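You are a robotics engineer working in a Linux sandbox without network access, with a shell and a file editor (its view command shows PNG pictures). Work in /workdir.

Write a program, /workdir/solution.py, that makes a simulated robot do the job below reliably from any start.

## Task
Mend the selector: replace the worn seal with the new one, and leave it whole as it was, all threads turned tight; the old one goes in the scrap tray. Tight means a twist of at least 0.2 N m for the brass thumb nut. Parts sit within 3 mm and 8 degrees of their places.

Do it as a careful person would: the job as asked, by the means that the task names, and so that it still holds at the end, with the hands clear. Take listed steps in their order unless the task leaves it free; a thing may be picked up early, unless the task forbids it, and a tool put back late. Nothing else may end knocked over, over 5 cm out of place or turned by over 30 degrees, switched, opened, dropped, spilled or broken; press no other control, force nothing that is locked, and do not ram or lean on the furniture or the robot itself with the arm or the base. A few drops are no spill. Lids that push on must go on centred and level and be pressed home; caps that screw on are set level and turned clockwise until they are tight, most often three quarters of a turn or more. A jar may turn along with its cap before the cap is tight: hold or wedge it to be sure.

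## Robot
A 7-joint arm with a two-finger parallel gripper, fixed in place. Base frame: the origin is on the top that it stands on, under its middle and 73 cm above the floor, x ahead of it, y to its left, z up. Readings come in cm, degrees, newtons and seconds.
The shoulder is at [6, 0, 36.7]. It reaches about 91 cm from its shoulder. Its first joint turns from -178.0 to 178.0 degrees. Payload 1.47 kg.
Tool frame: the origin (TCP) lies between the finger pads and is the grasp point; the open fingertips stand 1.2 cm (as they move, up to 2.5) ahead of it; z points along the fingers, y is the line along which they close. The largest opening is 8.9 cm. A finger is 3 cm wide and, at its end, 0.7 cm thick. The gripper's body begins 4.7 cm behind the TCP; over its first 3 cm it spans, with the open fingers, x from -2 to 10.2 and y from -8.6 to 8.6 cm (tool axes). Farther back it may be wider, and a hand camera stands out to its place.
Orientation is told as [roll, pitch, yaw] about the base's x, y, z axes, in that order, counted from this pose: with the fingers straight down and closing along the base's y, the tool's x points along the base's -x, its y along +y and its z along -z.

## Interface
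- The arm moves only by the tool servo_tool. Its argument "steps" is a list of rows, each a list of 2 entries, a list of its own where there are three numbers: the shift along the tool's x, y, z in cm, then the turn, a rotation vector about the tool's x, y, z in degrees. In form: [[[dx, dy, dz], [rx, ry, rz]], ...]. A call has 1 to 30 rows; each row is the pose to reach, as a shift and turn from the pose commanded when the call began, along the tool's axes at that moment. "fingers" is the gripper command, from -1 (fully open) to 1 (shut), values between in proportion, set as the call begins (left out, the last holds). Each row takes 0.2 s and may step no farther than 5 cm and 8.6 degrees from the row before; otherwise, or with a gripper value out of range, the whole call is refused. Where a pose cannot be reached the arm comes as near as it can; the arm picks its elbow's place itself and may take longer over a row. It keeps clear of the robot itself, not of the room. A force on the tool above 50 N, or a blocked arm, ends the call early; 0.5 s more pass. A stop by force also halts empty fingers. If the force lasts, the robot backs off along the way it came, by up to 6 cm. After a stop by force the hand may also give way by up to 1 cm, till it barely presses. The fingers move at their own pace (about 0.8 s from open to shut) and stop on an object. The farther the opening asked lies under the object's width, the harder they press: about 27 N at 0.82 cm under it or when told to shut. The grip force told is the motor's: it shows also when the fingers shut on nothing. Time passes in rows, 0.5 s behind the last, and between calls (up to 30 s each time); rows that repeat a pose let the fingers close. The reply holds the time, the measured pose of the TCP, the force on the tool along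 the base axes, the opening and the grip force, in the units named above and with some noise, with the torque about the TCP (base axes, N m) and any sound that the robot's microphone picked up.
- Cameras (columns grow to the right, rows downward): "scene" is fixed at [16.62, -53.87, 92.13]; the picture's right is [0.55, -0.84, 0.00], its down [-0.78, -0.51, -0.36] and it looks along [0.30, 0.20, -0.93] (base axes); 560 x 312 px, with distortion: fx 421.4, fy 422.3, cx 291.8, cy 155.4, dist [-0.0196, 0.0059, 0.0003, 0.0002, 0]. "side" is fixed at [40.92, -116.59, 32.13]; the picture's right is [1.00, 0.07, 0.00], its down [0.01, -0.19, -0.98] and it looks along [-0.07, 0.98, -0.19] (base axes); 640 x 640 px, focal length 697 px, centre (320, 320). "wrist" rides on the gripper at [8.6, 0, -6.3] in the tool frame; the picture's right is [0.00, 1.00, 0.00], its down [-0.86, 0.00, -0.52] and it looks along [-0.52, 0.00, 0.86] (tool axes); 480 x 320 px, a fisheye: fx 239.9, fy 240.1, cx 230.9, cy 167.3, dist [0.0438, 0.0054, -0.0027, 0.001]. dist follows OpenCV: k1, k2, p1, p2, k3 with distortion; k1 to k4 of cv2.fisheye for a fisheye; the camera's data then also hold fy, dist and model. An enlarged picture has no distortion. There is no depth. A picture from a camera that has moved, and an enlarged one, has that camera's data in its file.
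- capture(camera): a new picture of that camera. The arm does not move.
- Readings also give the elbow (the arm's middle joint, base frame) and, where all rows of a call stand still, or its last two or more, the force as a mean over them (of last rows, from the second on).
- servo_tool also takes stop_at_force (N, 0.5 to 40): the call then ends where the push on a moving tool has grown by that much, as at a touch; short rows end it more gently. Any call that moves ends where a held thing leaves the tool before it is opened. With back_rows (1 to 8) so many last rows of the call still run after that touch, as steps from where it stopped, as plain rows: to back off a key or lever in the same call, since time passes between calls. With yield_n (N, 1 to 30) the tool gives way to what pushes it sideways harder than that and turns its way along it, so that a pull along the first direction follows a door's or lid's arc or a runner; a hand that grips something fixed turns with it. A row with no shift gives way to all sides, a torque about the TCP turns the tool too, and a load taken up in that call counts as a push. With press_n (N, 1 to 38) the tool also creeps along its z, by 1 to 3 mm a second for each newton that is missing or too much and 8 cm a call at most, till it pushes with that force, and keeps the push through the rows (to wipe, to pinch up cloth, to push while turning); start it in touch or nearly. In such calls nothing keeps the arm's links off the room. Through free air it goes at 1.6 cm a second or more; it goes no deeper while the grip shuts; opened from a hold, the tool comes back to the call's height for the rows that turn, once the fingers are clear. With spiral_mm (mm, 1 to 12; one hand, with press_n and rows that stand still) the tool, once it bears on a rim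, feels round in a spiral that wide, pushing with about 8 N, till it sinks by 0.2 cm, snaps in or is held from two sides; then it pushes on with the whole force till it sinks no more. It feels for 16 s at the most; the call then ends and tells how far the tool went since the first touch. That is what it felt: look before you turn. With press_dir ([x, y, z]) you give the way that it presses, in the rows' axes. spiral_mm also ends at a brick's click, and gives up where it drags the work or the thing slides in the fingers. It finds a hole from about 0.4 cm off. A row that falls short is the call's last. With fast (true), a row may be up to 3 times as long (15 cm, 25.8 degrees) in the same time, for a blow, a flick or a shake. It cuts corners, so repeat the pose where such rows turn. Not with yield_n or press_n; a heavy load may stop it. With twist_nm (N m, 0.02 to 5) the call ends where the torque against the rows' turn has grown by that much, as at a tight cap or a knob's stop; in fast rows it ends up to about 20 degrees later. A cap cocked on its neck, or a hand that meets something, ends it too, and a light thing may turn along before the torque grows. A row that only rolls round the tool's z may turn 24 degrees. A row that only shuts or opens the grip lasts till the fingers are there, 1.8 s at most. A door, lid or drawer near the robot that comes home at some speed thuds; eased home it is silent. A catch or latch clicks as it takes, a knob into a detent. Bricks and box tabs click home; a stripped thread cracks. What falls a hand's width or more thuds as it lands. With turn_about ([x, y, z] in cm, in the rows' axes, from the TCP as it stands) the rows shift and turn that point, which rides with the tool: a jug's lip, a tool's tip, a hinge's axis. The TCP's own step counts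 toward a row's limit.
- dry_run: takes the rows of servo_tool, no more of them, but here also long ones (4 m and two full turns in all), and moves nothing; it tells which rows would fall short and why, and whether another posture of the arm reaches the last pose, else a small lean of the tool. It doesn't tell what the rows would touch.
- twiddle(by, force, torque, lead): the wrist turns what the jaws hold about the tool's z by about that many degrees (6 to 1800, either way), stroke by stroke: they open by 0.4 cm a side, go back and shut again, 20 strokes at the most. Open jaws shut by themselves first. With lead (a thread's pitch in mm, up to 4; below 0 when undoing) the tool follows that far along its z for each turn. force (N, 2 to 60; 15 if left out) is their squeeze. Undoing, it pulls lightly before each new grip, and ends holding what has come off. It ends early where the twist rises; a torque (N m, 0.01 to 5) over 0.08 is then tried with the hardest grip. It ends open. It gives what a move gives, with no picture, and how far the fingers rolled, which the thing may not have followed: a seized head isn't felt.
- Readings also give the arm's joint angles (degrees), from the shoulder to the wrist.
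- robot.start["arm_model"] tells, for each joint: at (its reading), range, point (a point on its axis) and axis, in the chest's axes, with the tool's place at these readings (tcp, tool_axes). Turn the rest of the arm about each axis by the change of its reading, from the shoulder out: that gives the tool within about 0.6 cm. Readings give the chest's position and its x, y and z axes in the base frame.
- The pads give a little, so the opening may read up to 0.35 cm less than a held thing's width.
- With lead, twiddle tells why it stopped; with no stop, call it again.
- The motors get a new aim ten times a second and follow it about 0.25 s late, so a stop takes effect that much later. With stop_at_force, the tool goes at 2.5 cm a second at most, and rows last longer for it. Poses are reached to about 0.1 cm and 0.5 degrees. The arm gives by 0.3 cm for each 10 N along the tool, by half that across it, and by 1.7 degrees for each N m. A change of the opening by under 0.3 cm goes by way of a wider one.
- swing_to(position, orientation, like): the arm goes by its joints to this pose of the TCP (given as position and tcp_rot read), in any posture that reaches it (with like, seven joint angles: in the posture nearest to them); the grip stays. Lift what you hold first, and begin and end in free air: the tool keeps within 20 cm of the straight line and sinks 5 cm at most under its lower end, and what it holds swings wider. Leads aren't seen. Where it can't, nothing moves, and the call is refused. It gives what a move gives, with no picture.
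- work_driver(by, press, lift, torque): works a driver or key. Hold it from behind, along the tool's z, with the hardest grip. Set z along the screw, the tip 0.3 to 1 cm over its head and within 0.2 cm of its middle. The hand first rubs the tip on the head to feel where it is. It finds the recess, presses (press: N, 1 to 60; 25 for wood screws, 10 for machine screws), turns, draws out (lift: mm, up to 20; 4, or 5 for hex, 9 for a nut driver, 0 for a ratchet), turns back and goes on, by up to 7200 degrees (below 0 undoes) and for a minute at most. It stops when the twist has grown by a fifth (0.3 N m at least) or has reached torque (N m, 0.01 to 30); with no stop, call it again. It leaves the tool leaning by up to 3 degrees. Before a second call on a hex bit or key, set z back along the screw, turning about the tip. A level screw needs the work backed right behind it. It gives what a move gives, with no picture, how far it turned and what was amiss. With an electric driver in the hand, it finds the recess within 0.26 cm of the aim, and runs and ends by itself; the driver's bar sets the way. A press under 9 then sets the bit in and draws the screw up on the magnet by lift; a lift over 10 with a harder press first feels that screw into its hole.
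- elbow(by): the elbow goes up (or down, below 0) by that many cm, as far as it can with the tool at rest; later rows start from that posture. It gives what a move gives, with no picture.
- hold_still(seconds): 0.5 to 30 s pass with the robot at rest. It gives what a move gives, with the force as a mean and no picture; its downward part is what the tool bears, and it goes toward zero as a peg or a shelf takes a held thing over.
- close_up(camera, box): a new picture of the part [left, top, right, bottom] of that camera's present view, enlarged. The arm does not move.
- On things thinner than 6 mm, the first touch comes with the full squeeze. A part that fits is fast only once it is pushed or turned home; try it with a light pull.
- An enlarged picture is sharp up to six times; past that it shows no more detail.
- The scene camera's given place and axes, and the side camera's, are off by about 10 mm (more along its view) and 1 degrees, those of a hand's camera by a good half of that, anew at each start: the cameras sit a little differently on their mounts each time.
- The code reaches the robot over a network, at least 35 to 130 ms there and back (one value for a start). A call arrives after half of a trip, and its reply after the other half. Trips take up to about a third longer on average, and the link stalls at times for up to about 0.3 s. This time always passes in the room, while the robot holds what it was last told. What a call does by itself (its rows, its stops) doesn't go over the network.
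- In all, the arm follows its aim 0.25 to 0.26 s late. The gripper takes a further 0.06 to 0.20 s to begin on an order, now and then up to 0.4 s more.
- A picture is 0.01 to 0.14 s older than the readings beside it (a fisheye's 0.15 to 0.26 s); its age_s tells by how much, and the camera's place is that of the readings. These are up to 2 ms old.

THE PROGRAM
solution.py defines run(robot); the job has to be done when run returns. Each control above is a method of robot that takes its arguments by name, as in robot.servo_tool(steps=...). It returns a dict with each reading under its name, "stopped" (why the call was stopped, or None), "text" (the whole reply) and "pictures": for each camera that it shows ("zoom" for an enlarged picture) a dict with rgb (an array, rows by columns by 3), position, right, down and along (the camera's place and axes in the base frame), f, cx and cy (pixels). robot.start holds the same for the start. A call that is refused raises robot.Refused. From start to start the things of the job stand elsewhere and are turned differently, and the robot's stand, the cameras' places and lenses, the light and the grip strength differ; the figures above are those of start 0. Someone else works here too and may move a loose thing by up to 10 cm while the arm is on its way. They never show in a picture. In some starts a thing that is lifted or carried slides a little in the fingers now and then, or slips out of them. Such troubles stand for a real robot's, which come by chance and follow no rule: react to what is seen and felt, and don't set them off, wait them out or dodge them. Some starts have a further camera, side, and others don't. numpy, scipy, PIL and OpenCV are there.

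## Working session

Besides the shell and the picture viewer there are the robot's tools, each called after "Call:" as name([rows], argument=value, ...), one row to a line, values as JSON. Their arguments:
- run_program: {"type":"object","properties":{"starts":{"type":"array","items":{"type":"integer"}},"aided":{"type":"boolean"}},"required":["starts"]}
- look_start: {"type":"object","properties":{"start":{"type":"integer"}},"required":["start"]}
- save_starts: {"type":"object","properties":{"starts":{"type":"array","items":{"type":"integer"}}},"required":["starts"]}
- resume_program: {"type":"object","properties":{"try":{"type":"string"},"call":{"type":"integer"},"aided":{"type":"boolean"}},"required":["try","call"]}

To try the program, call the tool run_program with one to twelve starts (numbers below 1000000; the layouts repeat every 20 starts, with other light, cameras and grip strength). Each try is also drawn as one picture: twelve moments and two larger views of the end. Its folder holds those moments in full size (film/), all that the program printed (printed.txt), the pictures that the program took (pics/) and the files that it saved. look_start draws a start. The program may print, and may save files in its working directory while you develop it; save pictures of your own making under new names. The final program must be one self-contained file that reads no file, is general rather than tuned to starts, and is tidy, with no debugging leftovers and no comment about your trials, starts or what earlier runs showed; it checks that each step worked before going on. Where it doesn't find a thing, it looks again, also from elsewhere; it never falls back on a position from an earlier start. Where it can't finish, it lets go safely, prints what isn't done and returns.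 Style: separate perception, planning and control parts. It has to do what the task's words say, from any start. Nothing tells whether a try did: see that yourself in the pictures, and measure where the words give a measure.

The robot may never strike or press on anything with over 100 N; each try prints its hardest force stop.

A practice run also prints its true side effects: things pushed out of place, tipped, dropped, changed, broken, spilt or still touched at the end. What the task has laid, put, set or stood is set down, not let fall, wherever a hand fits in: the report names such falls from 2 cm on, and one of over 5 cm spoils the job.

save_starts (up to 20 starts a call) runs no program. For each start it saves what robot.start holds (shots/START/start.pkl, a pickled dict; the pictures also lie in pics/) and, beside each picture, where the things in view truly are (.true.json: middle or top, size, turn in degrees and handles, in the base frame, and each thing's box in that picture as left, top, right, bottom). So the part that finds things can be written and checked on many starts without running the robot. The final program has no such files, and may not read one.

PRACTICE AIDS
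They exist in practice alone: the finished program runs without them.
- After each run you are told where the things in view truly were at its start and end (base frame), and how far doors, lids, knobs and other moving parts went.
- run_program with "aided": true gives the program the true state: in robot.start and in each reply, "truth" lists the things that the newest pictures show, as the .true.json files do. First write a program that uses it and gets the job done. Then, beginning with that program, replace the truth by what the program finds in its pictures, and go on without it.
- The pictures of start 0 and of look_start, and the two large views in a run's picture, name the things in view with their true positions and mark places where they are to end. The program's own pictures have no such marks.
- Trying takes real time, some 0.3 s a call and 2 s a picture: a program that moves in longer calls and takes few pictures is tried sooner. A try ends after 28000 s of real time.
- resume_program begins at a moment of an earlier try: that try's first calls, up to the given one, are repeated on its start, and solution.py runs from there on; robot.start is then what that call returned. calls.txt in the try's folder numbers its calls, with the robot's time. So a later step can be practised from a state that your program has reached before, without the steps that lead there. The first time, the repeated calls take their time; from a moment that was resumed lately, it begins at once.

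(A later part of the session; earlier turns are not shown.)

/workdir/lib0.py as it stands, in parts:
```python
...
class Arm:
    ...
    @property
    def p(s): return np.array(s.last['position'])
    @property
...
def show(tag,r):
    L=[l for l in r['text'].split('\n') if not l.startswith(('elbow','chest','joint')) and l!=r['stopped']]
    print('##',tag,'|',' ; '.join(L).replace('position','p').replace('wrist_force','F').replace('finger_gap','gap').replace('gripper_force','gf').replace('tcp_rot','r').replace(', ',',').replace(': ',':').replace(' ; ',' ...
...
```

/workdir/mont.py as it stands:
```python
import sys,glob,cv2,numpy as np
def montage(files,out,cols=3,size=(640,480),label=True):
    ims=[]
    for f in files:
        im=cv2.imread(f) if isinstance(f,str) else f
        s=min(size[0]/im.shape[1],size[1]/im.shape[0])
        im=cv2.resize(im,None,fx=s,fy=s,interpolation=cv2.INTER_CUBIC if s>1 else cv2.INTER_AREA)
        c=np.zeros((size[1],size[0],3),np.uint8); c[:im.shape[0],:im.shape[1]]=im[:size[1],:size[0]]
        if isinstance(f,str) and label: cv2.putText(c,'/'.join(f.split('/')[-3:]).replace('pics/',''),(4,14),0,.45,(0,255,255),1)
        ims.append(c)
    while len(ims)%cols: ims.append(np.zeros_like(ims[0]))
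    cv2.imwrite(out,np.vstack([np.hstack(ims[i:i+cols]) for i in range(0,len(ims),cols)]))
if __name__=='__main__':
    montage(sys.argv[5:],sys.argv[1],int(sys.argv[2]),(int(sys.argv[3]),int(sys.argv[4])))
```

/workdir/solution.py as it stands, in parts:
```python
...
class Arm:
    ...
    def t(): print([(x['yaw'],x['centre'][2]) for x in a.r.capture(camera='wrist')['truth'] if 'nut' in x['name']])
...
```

View /workdir/v/a.png

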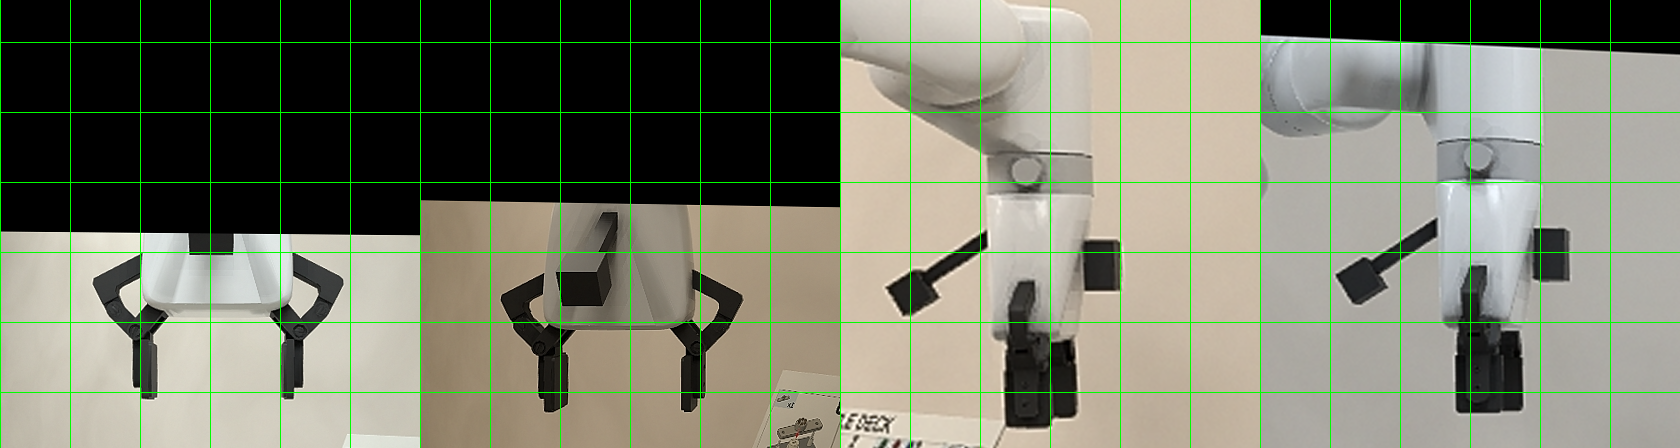

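```bash
cd /workdir; mkdir -p src; cat > src/a_head.py <<'E'
"""Replace the worn seal of the selector valve.

The program has four parts: perception (pictures to poses), planning (poses to
grasps, places and paths), control (moves of the arm) and the job, which runs
the steps and checks each one. Lengths are in cm, angles in degrees.
"""
from dataclasses import dataclass
from itertools import combinations

import cv2
import numpy as np
from scipy import ndimage
from scipy.optimize import least_squares
from scipy.spatial.transform import Rotation

# ============================================================================
# Sizes of the things. A part's frame is in the middle of its underside.
# ============================================================================

BODY_SIZE = (15.0, 6.4, 4.5)
STUD_X, STUD_TOP = 5.8, 8.35
ROTOR_TOP, PLATE_SEAT, NUT_SEAT = 5.3, 6.5, 7.3
THREAD_PITCH, THREAD_LENGTH = 0.1, 0.62

NUT_RADIUS, NUT_HEIGHT = 1.25, 1.6
COLLAR_RADIUS, COLLAR_HEIGHT = 0.7, 0.6
SEAL_RADIUS, SEAL_HEIGHT = 1.6, 1.2
GROOVE_RADIUS, GROOVE_WIDTH, GROOVE_SPAN = 1.12, 0.16, 60.0
PLATE_SIZE, HOLE_RADIUS = (14.4, 4.0, 0.8), 0.45
BOSS_RADIUS, STATOR_HEIGHT = 1.8, 3.0
PORT_CIRCLE, PORT_BORE = 1.1, 0.09
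TRAY_SIZE, TRAY_WALL, TRAY_FLOOR = (11.0, 9.0, 2.8), 0.5, 0.4

UP = np.array([0.0, 0.0, 1.0])


class Trouble(Exception):
    """A step did not work."""


class Dropped(Trouble):
    """The held part has left the fingers."""


# ============================================================================
# Geometry
# ============================================================================

def wrap(angle, period=360.0):
    return (angle + period / 2) % period - period / 2


def unit(vectors):
    vectors = np.asarray(vectors, float)
    return vectors / np.maximum(np.linalg.norm(vectors, axis=-1, keepdims=True), 1e-12)


def heading(vector):
    return float(np.degrees(np.arctan2(vector[1], vector[0])))


def direction(angle):
    return np.array([np.cos(np.radians(angle)), np.sin(np.radians(angle)), 0.0])


def turn(vector):
    return Rotation.from_rotvec(np.array(vector, float), degrees=True).as_matrix()


def turn_vector(matrix):
    return Rotation.from_matrix(matrix).as_rotvec(degrees=True)


def turn_between(a, b):
    """The shortest rotation vector that takes unit vector a to b."""
    axis = np.cross(a, b)
    angle = np.degrees(np.arctan2(np.linalg.norm(axis), np.dot(a, b)))
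    return angle * unit(axis if np.linalg.norm(axis) > 1e-9 else np.cross(a, [1.0, 0.0, 0.0]))


def flat_distance(a, b):
    return float(np.hypot(a[0] - b[0], a[1] - b[1]))


def ring(radius, heights, count=36):
    angles = np.arange(count) * 2 * np.pi / count
    return np.array([[radius * np.cos(a), radius * np.sin(a), z] for z in heights for a in angles])


def lattice(xs, ys, zs):
    return np.array([[x, y, z] for x in xs for y in ys for z in zs], float)


class Pose:
    """A place p and axes R (as columns)."""

    def __init__(self, p=(0, 0, 0), R=None):
        self.p = np.array(p, float)
        self.R = np.eye(3) if R is None else np.array(R, float)

    @staticmethod
    def level(p, yaw=0.0):
        return Pose(p, turn(yaw * UP))

    def __matmul__(self, other):
        return Pose(self.apply(other.p), self.R @ other.R)

    def inverse(self):
        return Pose(-self.R.T @ self.p, self.R.T)

    def apply(self, points):
        return np.asarray(points, float) @ self.R.T + self.p

    def local(self, points):
        return (np.asarray(points, float) - self.p) @ self.R

    def shifted(self, by):
        return Pose(self.p + by, self.R)

    def at_height(self, z):
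        return self.shifted((z - self.p[2]) * UP)

    def turned(self, vector, about):
        R = turn(vector)
        return Pose(about + R @ (self.p - about), R @ self.R)

    @property
    def axis(self):
        return self.R[:, 2]

    @property
    def yaw(self):
        return heading(self.R[:, 0])

    @property
    def tilt(self):
        return float(np.degrees(np.arccos(np.clip(self.R[2, 2], -1, 1))))


E
cat > src/b_view.py <<'E'
# ============================================================================
# Perception
# ============================================================================

class View:
    """One picture with its camera; mount corrects the camera's given pose."""

    def __init__(self, picture, mount=None):
        self.rgb = np.ascontiguousarray(picture["rgb"], np.uint8)
        axes = np.column_stack([picture[name] for name in ("right", "down", "along")])
        self.given = Pose(picture["position"], Rotation.from_matrix(axes).as_matrix())
        self.camera = self.given if mount is None else self.given @ mount
        self.focal = np.array([picture["f"], picture.get("fy", picture["f"])], float)
        self.centre = np.array([picture["cx"], picture["cy"]], float)
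        self.size = np.array(self.rgb.shape[1::-1])
        self.fisheye = picture.get("model") == "fisheye"
        self.dist = np.array(picture.get("dist", np.zeros(5)), float)
        self.smooth = cv2.GaussianBlur(self.rgb.astype(np.float32), (0, 0), 0.8)
        hue, self.saturation, self.value = cv2.split(cv2.cvtColor(self.smooth, cv2.COLOR_RGB2HSV))
        self.hue = wrap(hue)
        self.grey = self.smooth.mean(axis=2)

    def _bend(self, angle):
        """Distance from the picture's centre, in focal lengths, of a ray at this angle."""
        k = self.dist
        if self.fisheye:
            return angle * np.polyval([k[3], k[2], k[1], k[0], 1], angle ** 2)
        r = np.tan(np.minimum(angle, 1.4))
        return r * np.polyval([k[1], k[0], 1], np.minimum(r, 1.2) ** 2)

    def project(self, points):
        local = self.camera.local(points)
        angle = np.arctan2(np.hypot(local[..., 0], local[..., 1]), local[..., 2])
        return unit(local[..., :2]) * self._bend(angle)[..., None] * self.focal + self.centre

    def rays(self, pixels):
        flat = (np.asarray(pixels, float) - self.centre) / self.focal
        angles = np.linspace(0, 1.4, 1400)
        angle = np.interp(np.linalg.norm(flat, axis=-1, keepdims=True), self._bend(angles), angles)
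        return np.concatenate([unit(flat) * np.sin(angle), np.cos(angle)], axis=-1) @ self.camera.R.T

    def on_level(self, pixels, z):
        """Where the pixels' rays meet the level plane at height z."""
        rays = self.rays(pixels)
        return self.camera.p + rays * (z - self.camera.p[2]) / np.minimum(rays[..., 2:], -1e-3)

    def scale_at(self, point):
        """Pixels per cm at a point."""
        local = self.camera.local(point)
        return self.focal[0] / max(np.linalg.norm(local) if self.fisheye else local[2], 1.0)

    def inside(self, pixels, margin=0):
        return np.all((pixels >= margin) & (pixels <= self.size - 1 - margin), axis=-1)

    def sample(self, image, points, outside=np.nan):
        """The image's values where the points show."""
        pixels = np.rint(self.project(points)).astype(int)
        seen = self.inside(pixels)
        pixels = np.clip(pixels, 0, self.size - 1)
        values = image[pixels[..., 1], pixels[..., 0]].astype(float)
        values[~seen] = outside
        return values


def brass_mask(view):
    return (view.hue > 27) & (view.hue < 62) & (view.saturation > 0.62) & (view.value > 25)


def brown_mask(view):
    return (view.hue > 11) & (view.hue < 30) & (view.saturation > 0.42) & (view.value > 25)


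def red_mask(view):
    return (np.abs(view.hue) < 11) & (view.saturation > 0.45) & (view.value > 35)


def patches(mask, least=4):
    """The pixels (column, row) of each connected patch of a mask."""
    labels, _ = ndimage.label(mask)
    for number, box in enumerate(ndimage.find_objects(labels), 1):
        rows, columns = np.nonzero(labels[box] == number)
        if len(rows) >= least:
            yield np.column_stack([columns + box[1].start, rows + box[0].start])


def spots(view, mask, z, smallest, largest):
    """Places, taken to be at height z, of the patches whose diameter is in the given range."""
    found = []
    for pixels in patches(ndimage.binary_fill_holes(mask)):
        place = view.on_level(pixels.mean(axis=0), z)
        if smallest < 2 * np.sqrt(len(pixels) / np.pi) / view.scale_at(place) < largest:
            found.append(place)
    return found


def sight_valves(view):
    """Rough poses of what looks like two brass nuts over a dark body, the likeliest first."""
    brassy = (view.hue > 24) & (view.hue < 62) & (view.saturation > 0.52) & (view.value > 40)
    nuts = spots(view, brassy, NUT_SEAT + 1.2, 1.2, 3.8)
    body = lattice(np.linspace(-6.5, 6.5, 9), (-2.8, 2.8), (1.5, 4.0))
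    around = lattice(np.linspace(-12, 12, 9), (-9, 9), (0,))
    rated = []
    for a, b in combinations(nuts, 2):
        error = abs(flat_distance(a, b) - 2 * STUD_X)
        if error > 1.5:
            continue
        middle = (a + b) / 2 * [1, 1, 0]
        pose = Pose.level(middle, heading((b - a) * np.sign(np.dot(b - a, middle) + 1e-9)))
        shade = np.percentile(view.sample(view.grey, pose.apply(body), 255), 30)
        shade /= np.median(view.sample(view.grey, pose.apply(around), 128)) + 1
        if shade < 0.75:
            rated.append((error + shade, pose))
    return [pose for _, pose in sorted(rated, key=lambda entry: entry[0])]


E
cat > dev.py <<'E'
import glob,json,pickle,os,sys
import numpy as np
np.set_printoptions(precision=3,suppress=True,linewidth=200)
def source(): return ''.join(open(f).read() for f in sorted(glob.glob('/workdir/src/*.py')))
open('/tmp/all.py','w').write(source())
exec(compile(source(),'/tmp/all.py','exec'),globals())
from mont import montage
def load(png):
    d=json.load(open(png[:-4]+'.json')); d['rgb']=cv2.imread(png)[...,::-1]; return d
def truth0(s):
    T={}
    for f in glob.glob(f'/workdir/shots/{s}/pics/*.true.json'):
        for x in json.load(open(f))['things']: T[x['name']]=x
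    return T
def true_valve(s):
    v=truth0(s%20)['stator head']; P=Pose.level([0,0,0],v['yaw']); q=P.local(v['centre']); q=np.round(q*2)/2; q[2]=0
    return Pose.level(P.apply(q),v['yaw'])
E
cat > t_coarse.py <<'E'
from dev import *
for s in sorted(int(x) for x in os.listdir('shots')):
    d=pickle.load(open(f'shots/{s}/start.pkl','rb')); tv=true_valve(s); o=[]
    for c,p in d['pictures'].items():
        L=sight_valves(View(p)); o.append((c,[round(flat_distance(v.p,tv.p),1) for v in L]))
    if not o[0][1] or o[0][1][0]>3.5 or len(o[0][1])>1 or len(o)<3: print(s,o)
    if d['arm_model']['point'][0]!=[6,0,0] or abs(d['chest position'][2]-36.7)>.1: print(s,d['arm_model']['point'][0],d['chest position'])
E
```

```text
(no output)
```

Call:
save_starts(starts=[20,21,22,23,24,25,26,27,28,29,30,31,32,33,34,35,36,37,38,39])

```text
shots/20: start.pkl, pics/000_scene.true.json, pics/000_wrist.true.json, pics/000_side.true.json
shots/21: start.pkl, pics/000_scene.true.json, pics/000_wrist.true.json, pics/000_side.true.json
shots/22: start.pkl, pics/000_scene.true.json, pics/000_wrist.true.json, pics/000_side.true.json
shots/23: start.pkl, pics/000_scene.true.json, pics/000_wrist.true.json, pics/000_side.true.json
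shots/24: start.pkl, pics/000_scene.true.json, pics/000_wrist.true.json, pics/000_side.true.json
shots/25: start.pkl, pics/000_scene.true.json, pics/000_wrist.true.json, pics/000_side.true.json
shots/26: start.pkl, pics/000_scene.true.json, pics/000_wrist.true.json, pics/000_side.true.json
shots/27: start.pkl, pics/000_scene.true.json, pics/000_wrist.true.json, pics/000_side.true.json
shots/28: start.pkl, pics/000_scene.true.json, pics/000_wrist.true.json, pics/000_side.true.json
shots/29: start.pkl, pics/000_scene.true.json, pics/000_wrist.true.json, pics/000_side.true.json
shots/30: start.pkl, pics/000_scene.true.json, pics/000_wrist.true.json, pics/000_side.true.json
shots/31: start.pkl, pics/000_scene.true.json, pics/000_wrist.true.json, pics/000_side.true.json
shots/32: start.pkl, pics/000_scene.true.json, pics/000_wrist.true.json, pics/000_side.true.json
shots/33: start.pkl, pics/000_scene.true.json, pics/000_wrist.true.json, pics/000_side.true.json
shots/34: start.pkl, pics/000_scene.true.json, pics/000_wrist.true.json, pics/000_side.true.json
shots/35: start.pkl, pics/000_scene.true.json, pics/000_wrist.true.json, pics/000_side.true.json
shots/36: start.pkl, pics/000_scene.true.json, pics/000_wrist.true.json, pics/000_side.true.json
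shots/37: start.pkl, pics/000_scene.true.json, pics/000_wrist.true.json, pics/000_side.true.json
shots/38: start.pkl, pics/000_scene.true.json, pics/000_wrist.true.json, pics/000_side.true.json
shots/39: start.pkl, pics/000_scene.true.json, pics/000_wrist.true.json, pics/000_side.true.json
```

```bash
cd /workdir; python3 t_coarse.py
```

```text
(no output)
```

```bash
cd /workdir; cat > src/e_hand.py <<'E'
# ============================================================================
# Planning
# ============================================================================

FULL_OPENING = 8.9
MAX_SPIN = 150.0


def hand_axes(yaw, lean=(0, 0, 0)):
    """Tool axes for fingers down and turned by yaw, then leant by a rotation vector."""
    return turn(lean) @ turn(yaw * UP) @ np.diag([-1.0, 1.0, -1.0])


def yaw_and_lean(hand):
    lean = turn_between(-UP, hand.axis)
    return heading(-turn(-lean) @ hand.R[:, 0]), lean


def fingertip(opening):
    """How far the fingertips stand ahead of the TCP."""
    return float(np.interp(opening, [0, 1.2, 2.5, 3.2, 4, 5, 6, 7.5, 8.9],
                           [2.44, 2.56, 2.54, 2.52, 2.44, 2.30, 2.13, 1.75, 1.24]))


class Reach:
    """What the arm can reach, from the lengths in its model."""

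    def __init__(self, start):
        model = start["arm_model"]
        points, tcp = np.array(model["point"], float), np.array(model["tcp"], float)
        tool_z = np.array(model["axis"][6], float)
        self.shoulder = np.array(start["chest position"]) + points[1] @ np.array(start["chest axes"])
        self.length = np.linalg.norm(points[3] - points[1]) + np.linalg.norm(points[5] - points[3])
        self.wrist_behind = abs(np.dot(tcp - points[5], tool_z))
        self.wrist_aside = np.linalg.norm(np.cross(tcp - points[5], tool_z))

    def bearing(self, point):
        return heading(point - self.shoulder)

    def spin(self, hand):
        """The hand's turn away from the middle of the last joint's range."""
        return wrap(yaw_and_lean(hand)[0] - self.bearing(hand.p) - 180)

    def hand(self, point, spin=0.0, outward=0.0):
        """The hand at a point, with this spin, its fingers leant away from the robot."""
        bearing = self.bearing(np.asarray(point, float))
        return Pose(point, hand_axes(bearing + 180 + spin, outward * direction(bearing - 90)))

    def slack(self, hand):
        """How much farther the arm could stretch with the hand there."""
        flange = hand.p - self.wrist_behind * hand.axis - self.shoulder
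        along = np.dot(flange, hand.axis)
        across = np.linalg.norm(flange - along * hand.axis) - self.wrist_aside
        return self.length - np.hypot(along, across)

    def allows(self, hand, spin=MAX_SPIN):
        wrist = hand.p - self.wrist_behind * hand.axis
        return (self.slack(hand) > 0.8 and abs(self.spin(hand)) <= spin
                and flat_distance(wrist, self.shoulder) > 17)

    def between(self, start, goal, last_joint):
        """The way from start to goal as a function on 0..1, and the angle that it turns by."""
        (yaw, lean), (_, goal_lean) = yaw_and_lean(start), yaw_and_lean(goal)
        spin = wrap(self.spin(start) + last_joint) - last_joint
        swing = self.spin(goal) - spin + wrap(self.bearing(goal.p) - self.bearing(start.p))

        def pose(t):
            return Pose(start.p + t * (goal.p - start.p),
                        hand_axes(yaw + t * swing, lean + t * (goal_lean - lean)))
        return pose, abs(swing) + np.linalg.norm(goal_lean - lean)


E
cat > src/g_control.py <<'E'
# ============================================================================
# Control
# ============================================================================

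class Arm:
    """Moves the hand in the base frame and notices when a held part is gone."""

    def __init__(self, robot, reach):
        self.robot, self.reach = robot, reach
        self.reply = robot.start
        self.aim = self.hand
        self.holding = False

    @property
    def hand(self):
        rotation = Rotation.from_euler("xyz", self.reply["tcp_rot"], degrees=True)
        return Pose(self.reply["position"], rotation.as_matrix() @ hand_axes(0))

    @property
    def opening(self):
        return self.reply["finger_gap"]

    @property
    def last_joint(self):
        return self.reply["joint angles"][6]

    @property
    def force(self):
        return np.array(self.reply.get("mean force", self.reply["wrist_force"]), float)

    def _servo(self, rows, **options):
        """Runs rows; tells whether all of them were reached."""
        self.reply = self.robot.servo_tool(steps=np.asarray(rows, float).tolist(), **options)
        whole = not self.reply["stopped"] and "out of reach" not in self.reply["text"]
        if whole and "press_n" not in options:
            self.aim = self.aim @ Pose(rows[-1][0], turn(rows[-1][1]))
        else:
            self.aim = self.hand
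        if self.holding and (self.opening < 0.7 or "left the" in (self.reply["stopped"] or "")):
            self.holding = False
            raise Dropped("the part slipped out of the fingers")
        return whole

    def follow(self, poses, rest=0, **options):
        """Goes through poses that are a row apart; tells whether it got to the last."""
        poses = list(poses) + [poses[-1]] * rest
        while poses:
            rows = []
            while poses and len(rows) < 30 and (not rows or np.linalg.norm(rows[-1][1]) < 165):
                step = self.aim.inverse() @ poses.pop(0)
                rows.append([step.p, turn_vector(step.R)])
            if not self._servo(rows, **options):
                return False
        return True

    def line(self, goal, step):
        way, angle = self.reach.between(self.aim, goal, self.last_joint)
        count = int(max(np.linalg.norm(goal.p - self.aim.p) / step, angle / 8)) + 1
        return [way(t) for t in np.linspace(0, 1, count + 1)[1:]]

    def fly(self, poses):
        """Follows poses through free air and comes to rest."""
        if not self.follow(poses, rest=2):
            raise Trouble(f"a move fell short ({self.reply['stopped'] or 'out of reach'})")
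        # Rows count from the commanded pose, which is not told: keep its estimate near the readings.
        error = self.aim.inverse() @ self.hand
        self.aim = self.aim @ Pose(0.4 * error.p, turn(0.4 * turn_vector(error.R)))

    def move(self, goal, step=3.0):
        self.fly(self.line(goal, step))

    def rise(self, by, step=1.0):
        self.move(self.aim.shifted(by * UP), step)

    def feel(self, goal, force, step=0.15):
        """Goes straight toward goal till it meets this force; tells whether it did."""
        start = self.aim
        if self.follow(self.line(goal, step), stop_at_force=force):
            return False
        way = unit(goal.p - start.p)
        self.aim = Pose(start.p + way * np.dot(self.hand.p - start.p, way), goal.R)
        return True

    def wait(self, rows=3, **options):
        return self._servo(np.zeros((rows, 2, 3)), **options)

    def open(self, opening=FULL_OPENING):
        self.holding = False
        self.wait(1, fingers=float(np.clip(1 - 2 * opening / FULL_OPENING, -1, 1)))

    def shut(self):
        self.wait(1, fingers=1.0)
        return self.opening

    def screw(self, angle, pitch=THREAD_PITCH, step=23.0, **options):
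        """Rolls clockwise by angle along a thread; tells whether it got all the way."""
        count = int(abs(angle) / step) + 1
        rows = [[[0, 0, pitch * a / 360], [0, 0, a]] for a in np.linspace(0, angle, count + 1)[1:]]
        return self._servo(rows, **options)

    def tug(self):
        """Pulls lightly upward; tells whether what the fingers hold is fast."""
        home = self.aim
        for lift in (0.25, 0.4):
            self.follow([home.shifted(lift * UP)], rest=3)
            if self.force[2] < -2.8:
                self.follow([home])
                return True
        return False

    def twist(self, torque):
        """Turns the thing between the fingers clockwise; tells whether the torque was reached."""
        self.reply = self.robot.twiddle(by=170, force=60, torque=torque, lead=10 * THREAD_PITCH)
        self.aim = self.hand
        return "rose to the torque" in (self.reply["stopped"] or "")


class Eyes:
    """Takes pictures; the wrist camera's come with its corrected pose."""

    def __init__(self, robot, arm):
        self.robot, self.arm = robot, arm
        self.fixed = [name for name in ("scene", "side") if name in robot.start["pictures"]]
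        self.finder = View(robot.start["pictures"]["wrist"])
        self.on_hand = arm.hand.inverse() @ self.finder.given
        self.mount = Pose()

    def wide(self, camera="wrist"):
        picture = self.robot.capture(camera=camera)["pictures"][camera]
        return View(picture, self.mount if camera == "wrist" else None)

    def close(self, point, radius):
        """An enlarged wrist picture of what lies within radius of a point."""
        finder = self.finder
        finder.camera = self.arm.hand @ self.on_hand @ self.mount
        half = np.clip(radius * finder.scale_at(point), 40, 155)
        middle = np.clip(finder.project(point), half, finder.size - half)
        box = [int(edge) for edge in (*(middle - half), *(middle + half))]
        return View(self.robot.close_up(camera="wrist", box=box)["pictures"]["zoom"], self.mount)


E
cat > dbg_gather.py <<'E'
import pickle
def run(robot):
    reach=Reach(robot.start); arm=Arm(robot,reach); eyes=Eyes(robot,arm); log=[]
    def keep(tag,v):
        log.append((tag,{**v.raw},(arm.hand.p,arm.hand.R)))
    i0=View.__init__
    def init(s,p,m=None): i0(s,p,m); s.raw=p
    View.__init__=init
    valve=sight_valves(View(robot.start['pictures']['scene']))[0]
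    arm.move(arm.aim.at_height(34)); arm.move(reach.hand(valve.p+30*UP,-120).at_height(32))
    keep('wide',eyes.wide())
    for i in range(2): arm.screw(-120,0); arm.wait(2); v=eyes.wide(); keep('wide',v)
    valve=sight_valves(v)[0]
    for spin,back,z in ((130,0,15),(90,5,13),(0,2,20),(-50,7,13),(-90,0,15)):
        h=reach.hand(valve.p+z*UP,spin); arm.move(h.shifted(-back*h.R[:,0]))
        keep('cal',eyes.close(valve.p+9*UP,7.6))
    T={t['name']:t for t in robot.start['truth']}
    s=np.array(T['new seal']['centre'])
    h=reach.hand(s+15*UP,0); arm.move(h); keep('wide',eyes.wide())
    r=robot.capture(camera='wrist'); T={t['name']:t for t in r['truth']}; s=np.array(T['new seal']['centre'])
    keep('seal',eyes.close(s,3)); arm.move(h.shifted(-7*h.R[:,0])); keep('seal',eyes.close(s,3))
    pickle.dump((log,robot.capture(camera='wrist')['truth']),open('data.pkl','wb'))
E
cat src/*.py dbg_gather.py > solution.py
```

```text
(no output)
```

Call:
run_program(starts=[1,2,4,5,8,10,15,18], aided=true)

```text
start 1: the program crashed; ended at 16 s after 10 calls; force stops 0; side effects: none; picture: runs/011_start1/film.png
truly, at the start (base frame, cm): new seal middle [41.0, 7.1, 0.6], turned -133.0 degrees; stator head middle [67.0, 6.5, 8.0], turned 0.0 degrees; brass thumb nut middle [61.2, 6.5, 8.1], turned 0.0 degrees; brass thumb nut middle [72.8, 6.5, 8.1], turned 0.0 degrees; worn seal middle [67.0, 6.5, 5.9], turned 0.0 degrees; scrap tray top [87.3, 9.0, 0.4], turned -17.0 degrees; leaflet middle [57.4, 32.0, 13.3], turned -6.0 degrees; pipette tip middle [16.0, 20.5, 3.0], turned 0.0 degrees; reagent tube middle [16.0, 24.5, 3.2], turned 0.0 degrees; pipette tip middle [16.0, 16.5, 3.0], turned 0.0 degrees; reagent tube middle [16.0, 28.5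, 3.2], turned 0.0 degrees; filter cartridge middle [16.0, 32.5, 3.5], turned 0.0 degrees; filter cartridge middle [16.0, 36.5, 3.5], turned 0.0 degrees
truly, at the end (base frame, cm): new seal middle [41.0, 7.1, 0.6], turned -133.0 degrees; stator head middle [67.0, 6.5, 8.0], turned 0.0 degrees; brass thumb nut middle [61.2, 6.5, 8.1], turned 0.0 degrees; brass thumb nut middle [72.8, 6.5, 8.1], turned 0.0 degrees; worn seal middle [67.0, 6.5, 5.9], turned 0.0 degrees; scrap tray top [87.3, 9.0, 0.4], turned -17.0 degrees; leaflet middle [57.4, 32.0, 13.3], turned -6.0 degrees; scrap tray middle [87.3, 9.0, 1.4], turned -17.0 degrees
Traceback (most recent call last):
  File "solution.py", line 480, in run
    valve=sight_valves(v)[0]
          ~~~~~~~~~~~~~~~^^^
IndexError: list index out of range

start 2: the program ran to its end; ended at 28 s after 26 calls; force stops 0; side effects: none; picture: runs/011_start2/film.png
truly, at the start (base frame, cm): new seal middle [39.9, -16.3, 0.6], turned -136.0 degrees; stator head middle [41.4, -32.2, 8.0], turned -45.0 degrees; brass thumb nut middle [37.3, -28.1, 8.1], turned -45.0 degrees; brass thumb nut middle [45.5, -36.3, 8.1], turned -45.0 degrees; worn seal middle [41.4, -32.2, 5.9], turned -45.0 degrees; scrap tray top [57.5, -37.2, 0.4], turned -48.0 degrees; scrap tray middle [57.5, -37.2, 1.4], turned -48.0 degrees
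truly, at the end (base frame, cm): new seal middle [39.9, -16.3, 0.6], turned -136.0 degrees; stator head middle [41.4, -32.2, 8.0], turned -45.0 degrees; brass thumb nut middle [37.3, -28.1, 8.1], turned -45.0 degrees; brass thumb nut middle [45.5, -36.3, 8.1], turned -45.0 degrees; worn seal middle [41.4, -32.2, 5.9], turned -45.0 degrees; scrap tray top [57.5, -37.2, 0.4], turned -48.0 degrees; leaflet middle [65.7, -17.1, 13.3], turned -47.0 degrees; pipette tip middle [12.4, 11.0, 3.0], turned -45.0 degrees; pipette tip middle [15.2, 13.8, 3.0], turned -45.0 degrees; scrap tray middle [57.5, -37.2, 1.4], turned -48.0 degrees; filter cartridge middle [23.7, 22.3, 3.5], turned -45.0 degrees; filter cartridge middle [26.5, 25.1, 3.5], turned -45.0 degrees; cold module middle [6.2, 16.4, 2.1], turned -40.0 degrees; filter module middle [13.2, 23.2, 2.1], turned -42.0 degrees

start 4: the program crashed; ended at 9 s after 9 calls; force stops 0; side effects: none; picture: runs/011_start4/film.png
truly, at the start (base frame, cm): new seal middle [47.7, -28.4, 0.6], turned -164.0 degrees; stator head middle [44.9, -35.7, 8.0], turned -45.0 degrees; brass thumb nut middle [40.8, -31.6, 8.1], turned -45.0 degrees; brass thumb nut middle [49.0, -39.8, 8.1], turned -45.0 degrees; worn seal middle [44.9, -35.7, 5.9], turned -45.0 degrees; scrap tray top [55.8, -47.8, 0.4], turned 47.0 degrees; leaflet middle [55.3, -11.0, 13.3], turned -36.0 degrees
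truly, at the end (base frame, cm): new seal middle [47.7, -28.4, 0.6], turned -164.0 degrees; stator head middle [44.9, -35.7, 8.0], turned -45.0 degrees; brass thumb nut middle [40.8, -31.6, 8.1], turned -45.0 degrees; brass thumb nut middle [49.0, -39.8, 8.1], turned -45.0 degrees; worn seal middle [44.9, -35.7, 5.9], turned -45.0 degrees; scrap tray top [55.8, -47.8, 0.4], turned 47.0 degrees; scrap tray middle [55.8, -47.8, 1.4], turned 47.0 degrees; leaflet middle [55.3, -11.0, 13.3], turned -36.0 degrees
Traceback (most recent call last):
  File "solution.py", line 480, in run
    valve=sight_valves(v)[0]
          ~~~~~~~~~~~~~~~^^^
IndexError: list index out of range

start 5: the program ran to its end; ended at 29 s after 26 calls; force stops 0; side effects: none; picture: runs/011_start5/film.png
truly, at the start (base frame, cm): new seal middle [42.5, -25.0, 0.6], turned 174.0 degrees; stator head middle [52.0, -35.7, 8.0], turned -45.0 degrees; brass thumb nut middle [47.9, -31.6, 8.1], turned -45.0 degrees; brass thumb nut middle [56.1, -39.8, 8.1], turned -45.0 degrees; worn seal middle [52.0, -35.7, 5.9], turned -45.0 degrees; scrap tray top [66.5, -54.1, 0.4], turned -41.0 degrees
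truly, at the end (base frame, cm): new seal middle [42.5, -25.0, 0.6], turned 174.0 degrees; stator head middle [52.0, -35.7, 8.0], turned -45.0 degrees; brass thumb nut middle [47.9, -31.6, 8.1], turned -45.0 degrees; brass thumb nut middle [56.1, -39.8, 8.1], turned -45.0 degrees; worn seal middle [52.0, -35.7, 5.9], turned -45.0 degrees; scrap tray top [66.5, -54.1, 0.4], turned -41.0 degrees; pipette tip middle [23.0, 7.4, 3.0], turned -45.0 degrees; leaflet middle [69.4, -12.8, 13.3], turned -39.0 degrees; pipette tip middle [25.8, 10.3, 3.0], turned -45.0 degrees; reagent tube middle [28.6, 13.1, 3.2], turned -45.0 degrees; reagent tube middle [31.5, 15.9, 3.2], turned -45.0 degrees; cold module middle [16.8, 12.9, 2.1], turned -40.0 degrees; filter cartridge middle [34.3, 18.7, 3.5], turned -45.0 degrees; filter cartridge middle [37.1, 21.6, 3.5], turned -45.0 degrees; filter module middle [23.8, 19.7, 2.1], turned -42.0 degrees

start 8: the program crashed; ended at 10 s after 9 calls; force stops 0; side effects: none; picture: runs/011_start8/film.png
truly, at the start (base frame, cm): new seal middle [4.4, -42.4, 0.6], turned -92.0 degrees; stator head middle [11.5, -42.0, 8.0], turned -90.0 degrees; brass thumb nut middle [11.5, -36.2, 8.1], turned -90.0 degrees; brass thumb nut middle [11.5, -47.8, 8.1], turned -90.0 degrees; worn seal middle [11.5, -42.0, 5.9], turned -90.0 degrees; scrap tray top [2.4, -60.9, 0.4], turned -87.0 degrees
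truly, at the end (base frame, cm): new seal middle [4.4, -42.4, 0.6], turned -92.0 degrees; stator head middle [11.5, -42.0, 8.0], turned -90.0 degrees; brass thumb nut middle [11.5, -36.2, 8.1], turned -90.0 degrees; brass thumb nut middle [11.5, -47.8, 8.1], turned -90.0 degrees; worn seal middle [11.5, -42.0, 5.9], turned -90.0 degrees; scrap tray top [2.4, -60.9, 0.4], turned -87.0 degrees; scrap tray middle [2.4, -60.9, 1.4], turned -87.0 degrees; leaflet middle [43.4, -48.5, 13.3], turned -103.0 degrees
Traceback (most recent call last):
  File "solution.py", line 480, in run
    valve=sight_valves(v)[0]
          ~~~~~~~~~~~~~~~^^^
IndexError: list index out of range

start 10: the program crashed; ended at 10 s after 9 calls; force stops 0; side effects: none; picture: runs/011_start10/film.png
truly, at the start (base frame, cm): new seal middle [41.0, -35.2, 0.6], turned -133.0 degrees; stator head middle [44.9, -28.6, 8.0], turned -45.0 degrees; brass thumb nut middle [40.8, -24.5, 8.1], turned -45.0 degrees; brass thumb nut middle [49.0, -32.7, 8.1], turned -45.0 degrees; worn seal middle [44.9, -28.6, 5.9], turned -45.0 degrees; scrap tray top [67.5, -36.1, 0.4], turned -49.0 degrees
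truly, at the end (base frame, cm): new seal middle [41.0, -35.2, 0.6], turned -133.0 degrees; stator head middle [44.9, -28.6, 8.0], turned -45.0 degrees; brass thumb nut middle [40.8, -24.5, 8.1], turned -45.0 degrees; brass thumb nut middle [49.0, -32.7, 8.1], turned -45.0 degrees; worn seal middle [44.9, -28.6, 5.9], turned -45.0 degrees; scrap tray top [67.5, -36.1, 0.4], turned -49.0 degrees; leaflet middle [56.5, -5.9, 13.3], turned -47.0 degrees; scrap tray middle [67.5, -36.1, 1.4], turned -49.0 degrees
Traceback (most recent call last):
  File "solution.py", line 480, in run
    valve=sight_valves(v)[0]
          ~~~~~~~~~~~~~~~^^^
IndexError: list index out of range

start 15: the program crashed; ended at 10 s after 9 calls; force stops 0; side effects: none; picture: runs/011_start15/film.png
truly, at the start (base frame, cm): new seal middle [60.6, -22.8, 0.6], turned 1.0 degrees; stator head middle [52.0, -35.7, 8.0], turned -45.0 degrees; brass thumb nut middle [47.9, -31.6, 8.1], turned -45.0 degrees; brass thumb nut middle [56.1, -39.8, 8.1], turned -45.0 degrees; scrap tray top [67.2, -43.9, 0.4], turned -141.0 degrees; leaflet middle [74.2, -12.4, 13.3], turned -44.0 degrees; pipette tip middle [25.8, 10.3, 3.0], turned -45.0 degrees; pipette tip middle [23.0, 7.4, 3.0], turned -45.0 degrees; reagent tube middle [28.6, 13.1, 3.2], turned -45.0 degrees; reagent tube middle [31.5, 15.9, 3.2], turned -45.0 degrees; filter cartridge middle [34.3, 18.7, 3.5], turned -45.0 degrees; filter cartridge middle [37.1, 21.6, 3.5], turned -45.0 degrees
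truly, at the end (base frame, cm): new seal middle [60.6, -22.8, 0.6], turned 1.0 degrees; stator head middle [52.0, -35.7, 8.0], turned -45.0 degrees; brass thumb nut middle [47.9, -31.6, 8.1], turned -45.0 degrees; brass thumb nut middle [56.1, -39.8, 8.1], turned -45.0 degrees; scrap tray top [67.2, -43.9, 0.4], turned -141.0 degrees; scrap tray middle [67.2, -43.9, 1.4], turned -141.0 degrees; leaflet middle [74.2, -12.4, 13.3], turned -44.0 degrees
Traceback (most recent call last):
  File "solution.py", line 480, in run
    valve=sight_valves(v)[0]
          ~~~~~~~~~~~~~~~^^^
IndexError: list index out of range

start 18: the program crashed; ended at 19 s after 11 calls; force stops 0; side effects: none; picture: runs/011_start18/film.png
truly, at the start (base frame, cm): new seal middle [38.9, -20.0, 0.6], turned -27.0 degrees; stator head middle [41.4, -32.2, 8.0], turned -45.0 degrees; brass thumb nut middle [37.3, -28.1, 8.1], turned -45.0 degrees; brass thumb nut middle [45.5, -36.3, 8.1], turned -45.0 degrees; scrap tray top [52.2, -30.6, 0.4], turned 134.0 degrees; leaflet middle [66.4, -20.7, 13.3], turned -43.0 degrees; filter cartridge middle [23.7, 22.3, 3.5], turned -45.0 degrees; filter cartridge middle [26.5, 25.1, 3.5], turned -45.0 degrees; reagent tube middle [20.9, 19.4, 3.2], turned -45.0 degrees; reagent tube middle [18.0, 16.6, 3.2], turned -45.0 degrees; pipette tip middle [15.2, 13.8, 3.0], turned -45.0 degrees; pipette tip middle [12.4, 11.0, 3.0], turned -45.0 degrees; scrap tray middle [52.2, -30.6, 1.4], turned 134.0 degrees
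truly, at the end (base frame, cm): new seal middle [38.9, -20.0, 0.6], turned -27.0 degrees; stator head middle [41.4, -32.2, 8.0], turned -45.0 degrees; brass thumb nut middle [37.3, -28.1, 8.1], turned -45.0 degrees; brass thumb nut middle [45.5, -36.3, 8.1], turned -45.0 degrees; scrap tray top [52.2, -30.6, 0.4], turned 134.0 degrees; scrap tray middle [52.2, -30.6, 1.4], turned 134.0 degrees; leaflet middle [66.4, -20.7, 13.3], turned -43.0 degrees
Traceback (most recent call last):
  File "solution.py", line 480, in run
    valve=sight_valves(v)[0]
          ~~~~~~~~~~~~~~~^^^
IndexError: list index out of range
```

```bash
cd /workdir; ls runs/*/data.pkl
```

```text
runs/011_start2/data.pkl
runs/011_start5/data.pkl
```

```bash
cd /workdir; python3 mont.py v/a.png 3 480 320 $(ls runs/011_start1/pics/*wrist.png | tail -3) $(ls runs/011_start10/pics/*wrist.png | tail -3) $(ls runs/011_start8/pics/*wrist.png | tail -3);  python3 mont.py v/b.png 7 260 260 runs/011_start2/pics/*zoom.png runs/011_start5/pics/*zoom.png
```

```text
(no output)
```

View /workdir/v/a.png

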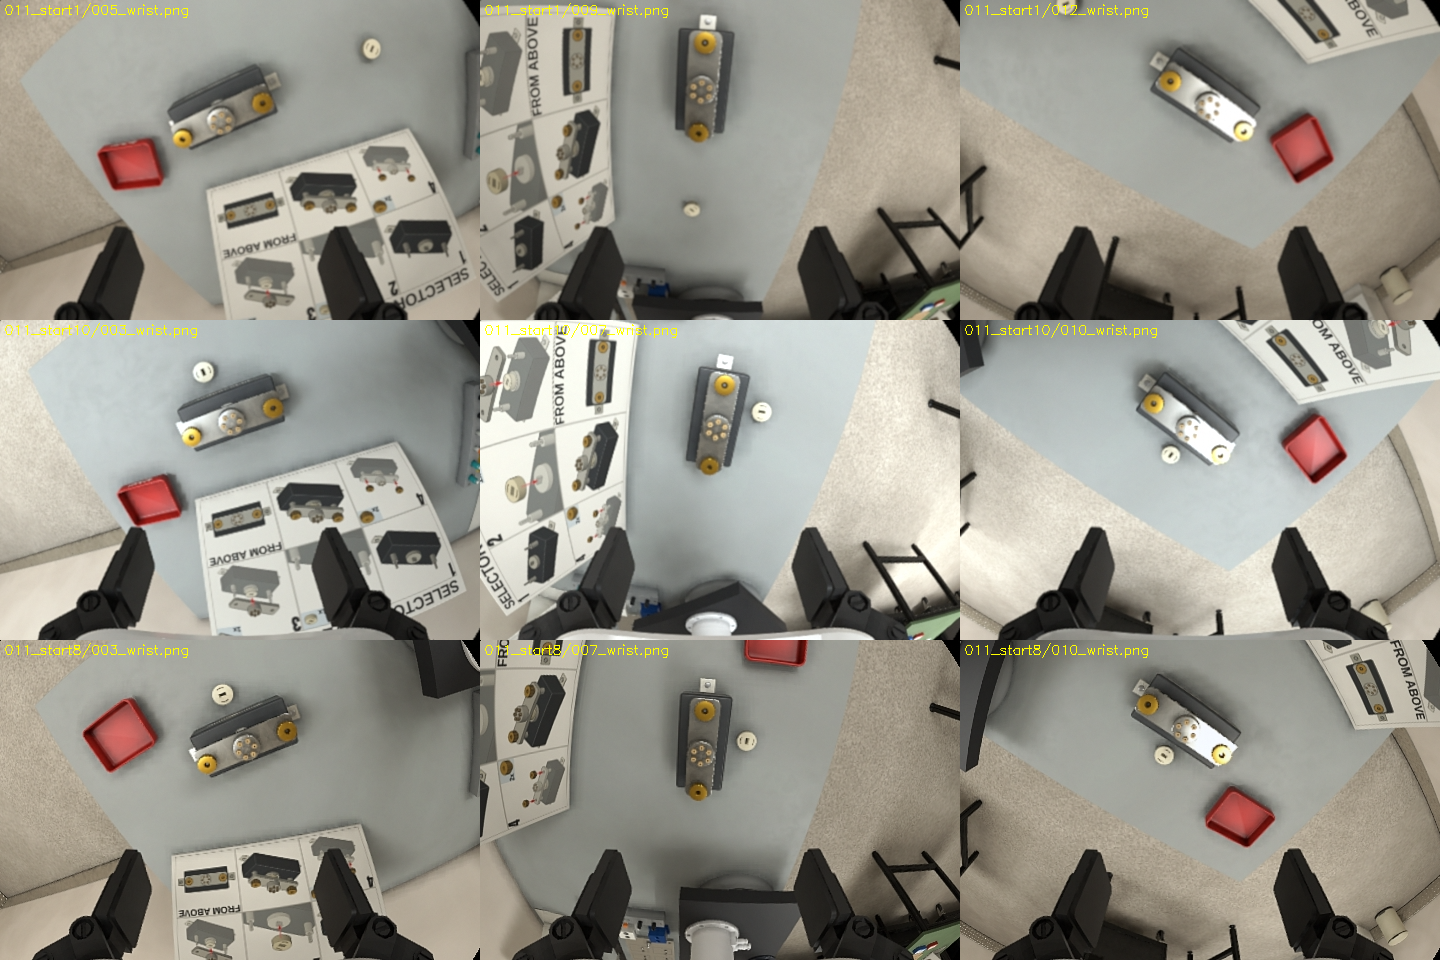

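View /workdir/v/b.png

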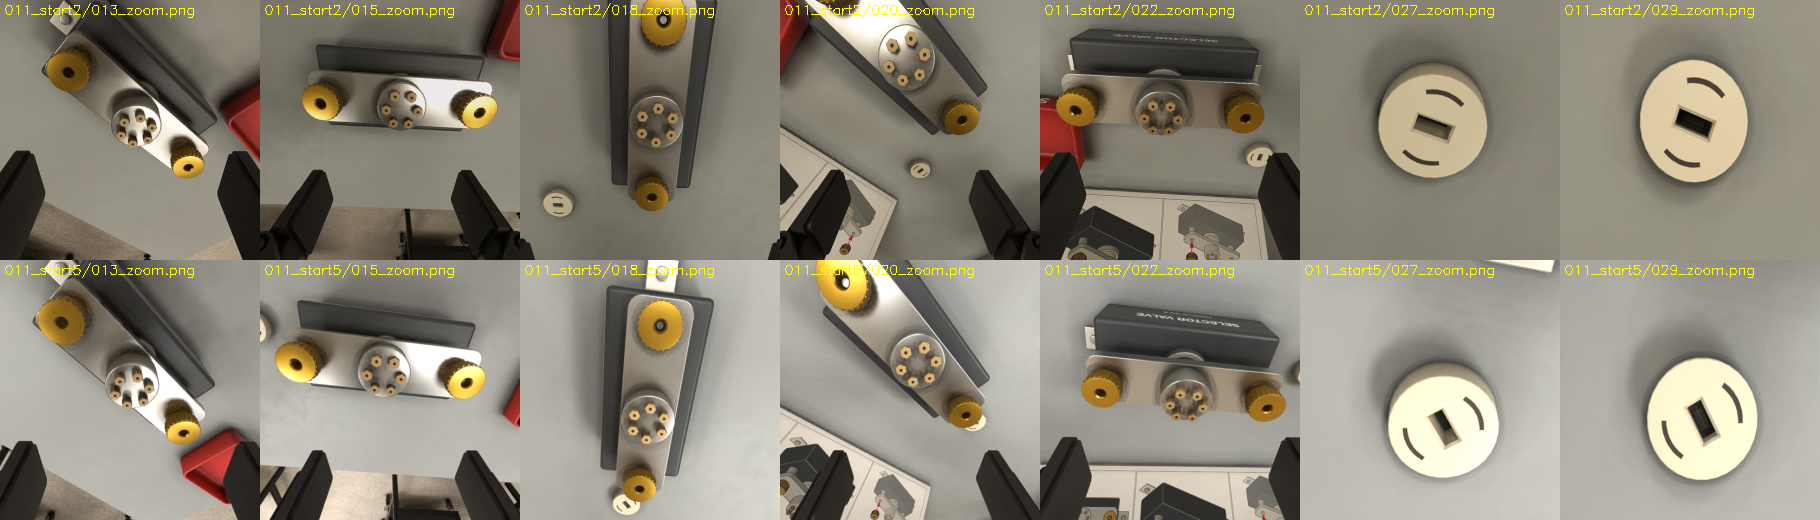

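```bash
cd /workdir
sed -i "s/valve=sight_valves(v)\[0\]/valve=[x for l in log for x in sight_valves(View(l[1]))][0]/" dbg_gather.py; cat src/*.py dbg_gather.py > solution.py
```

```text
(no output)
```

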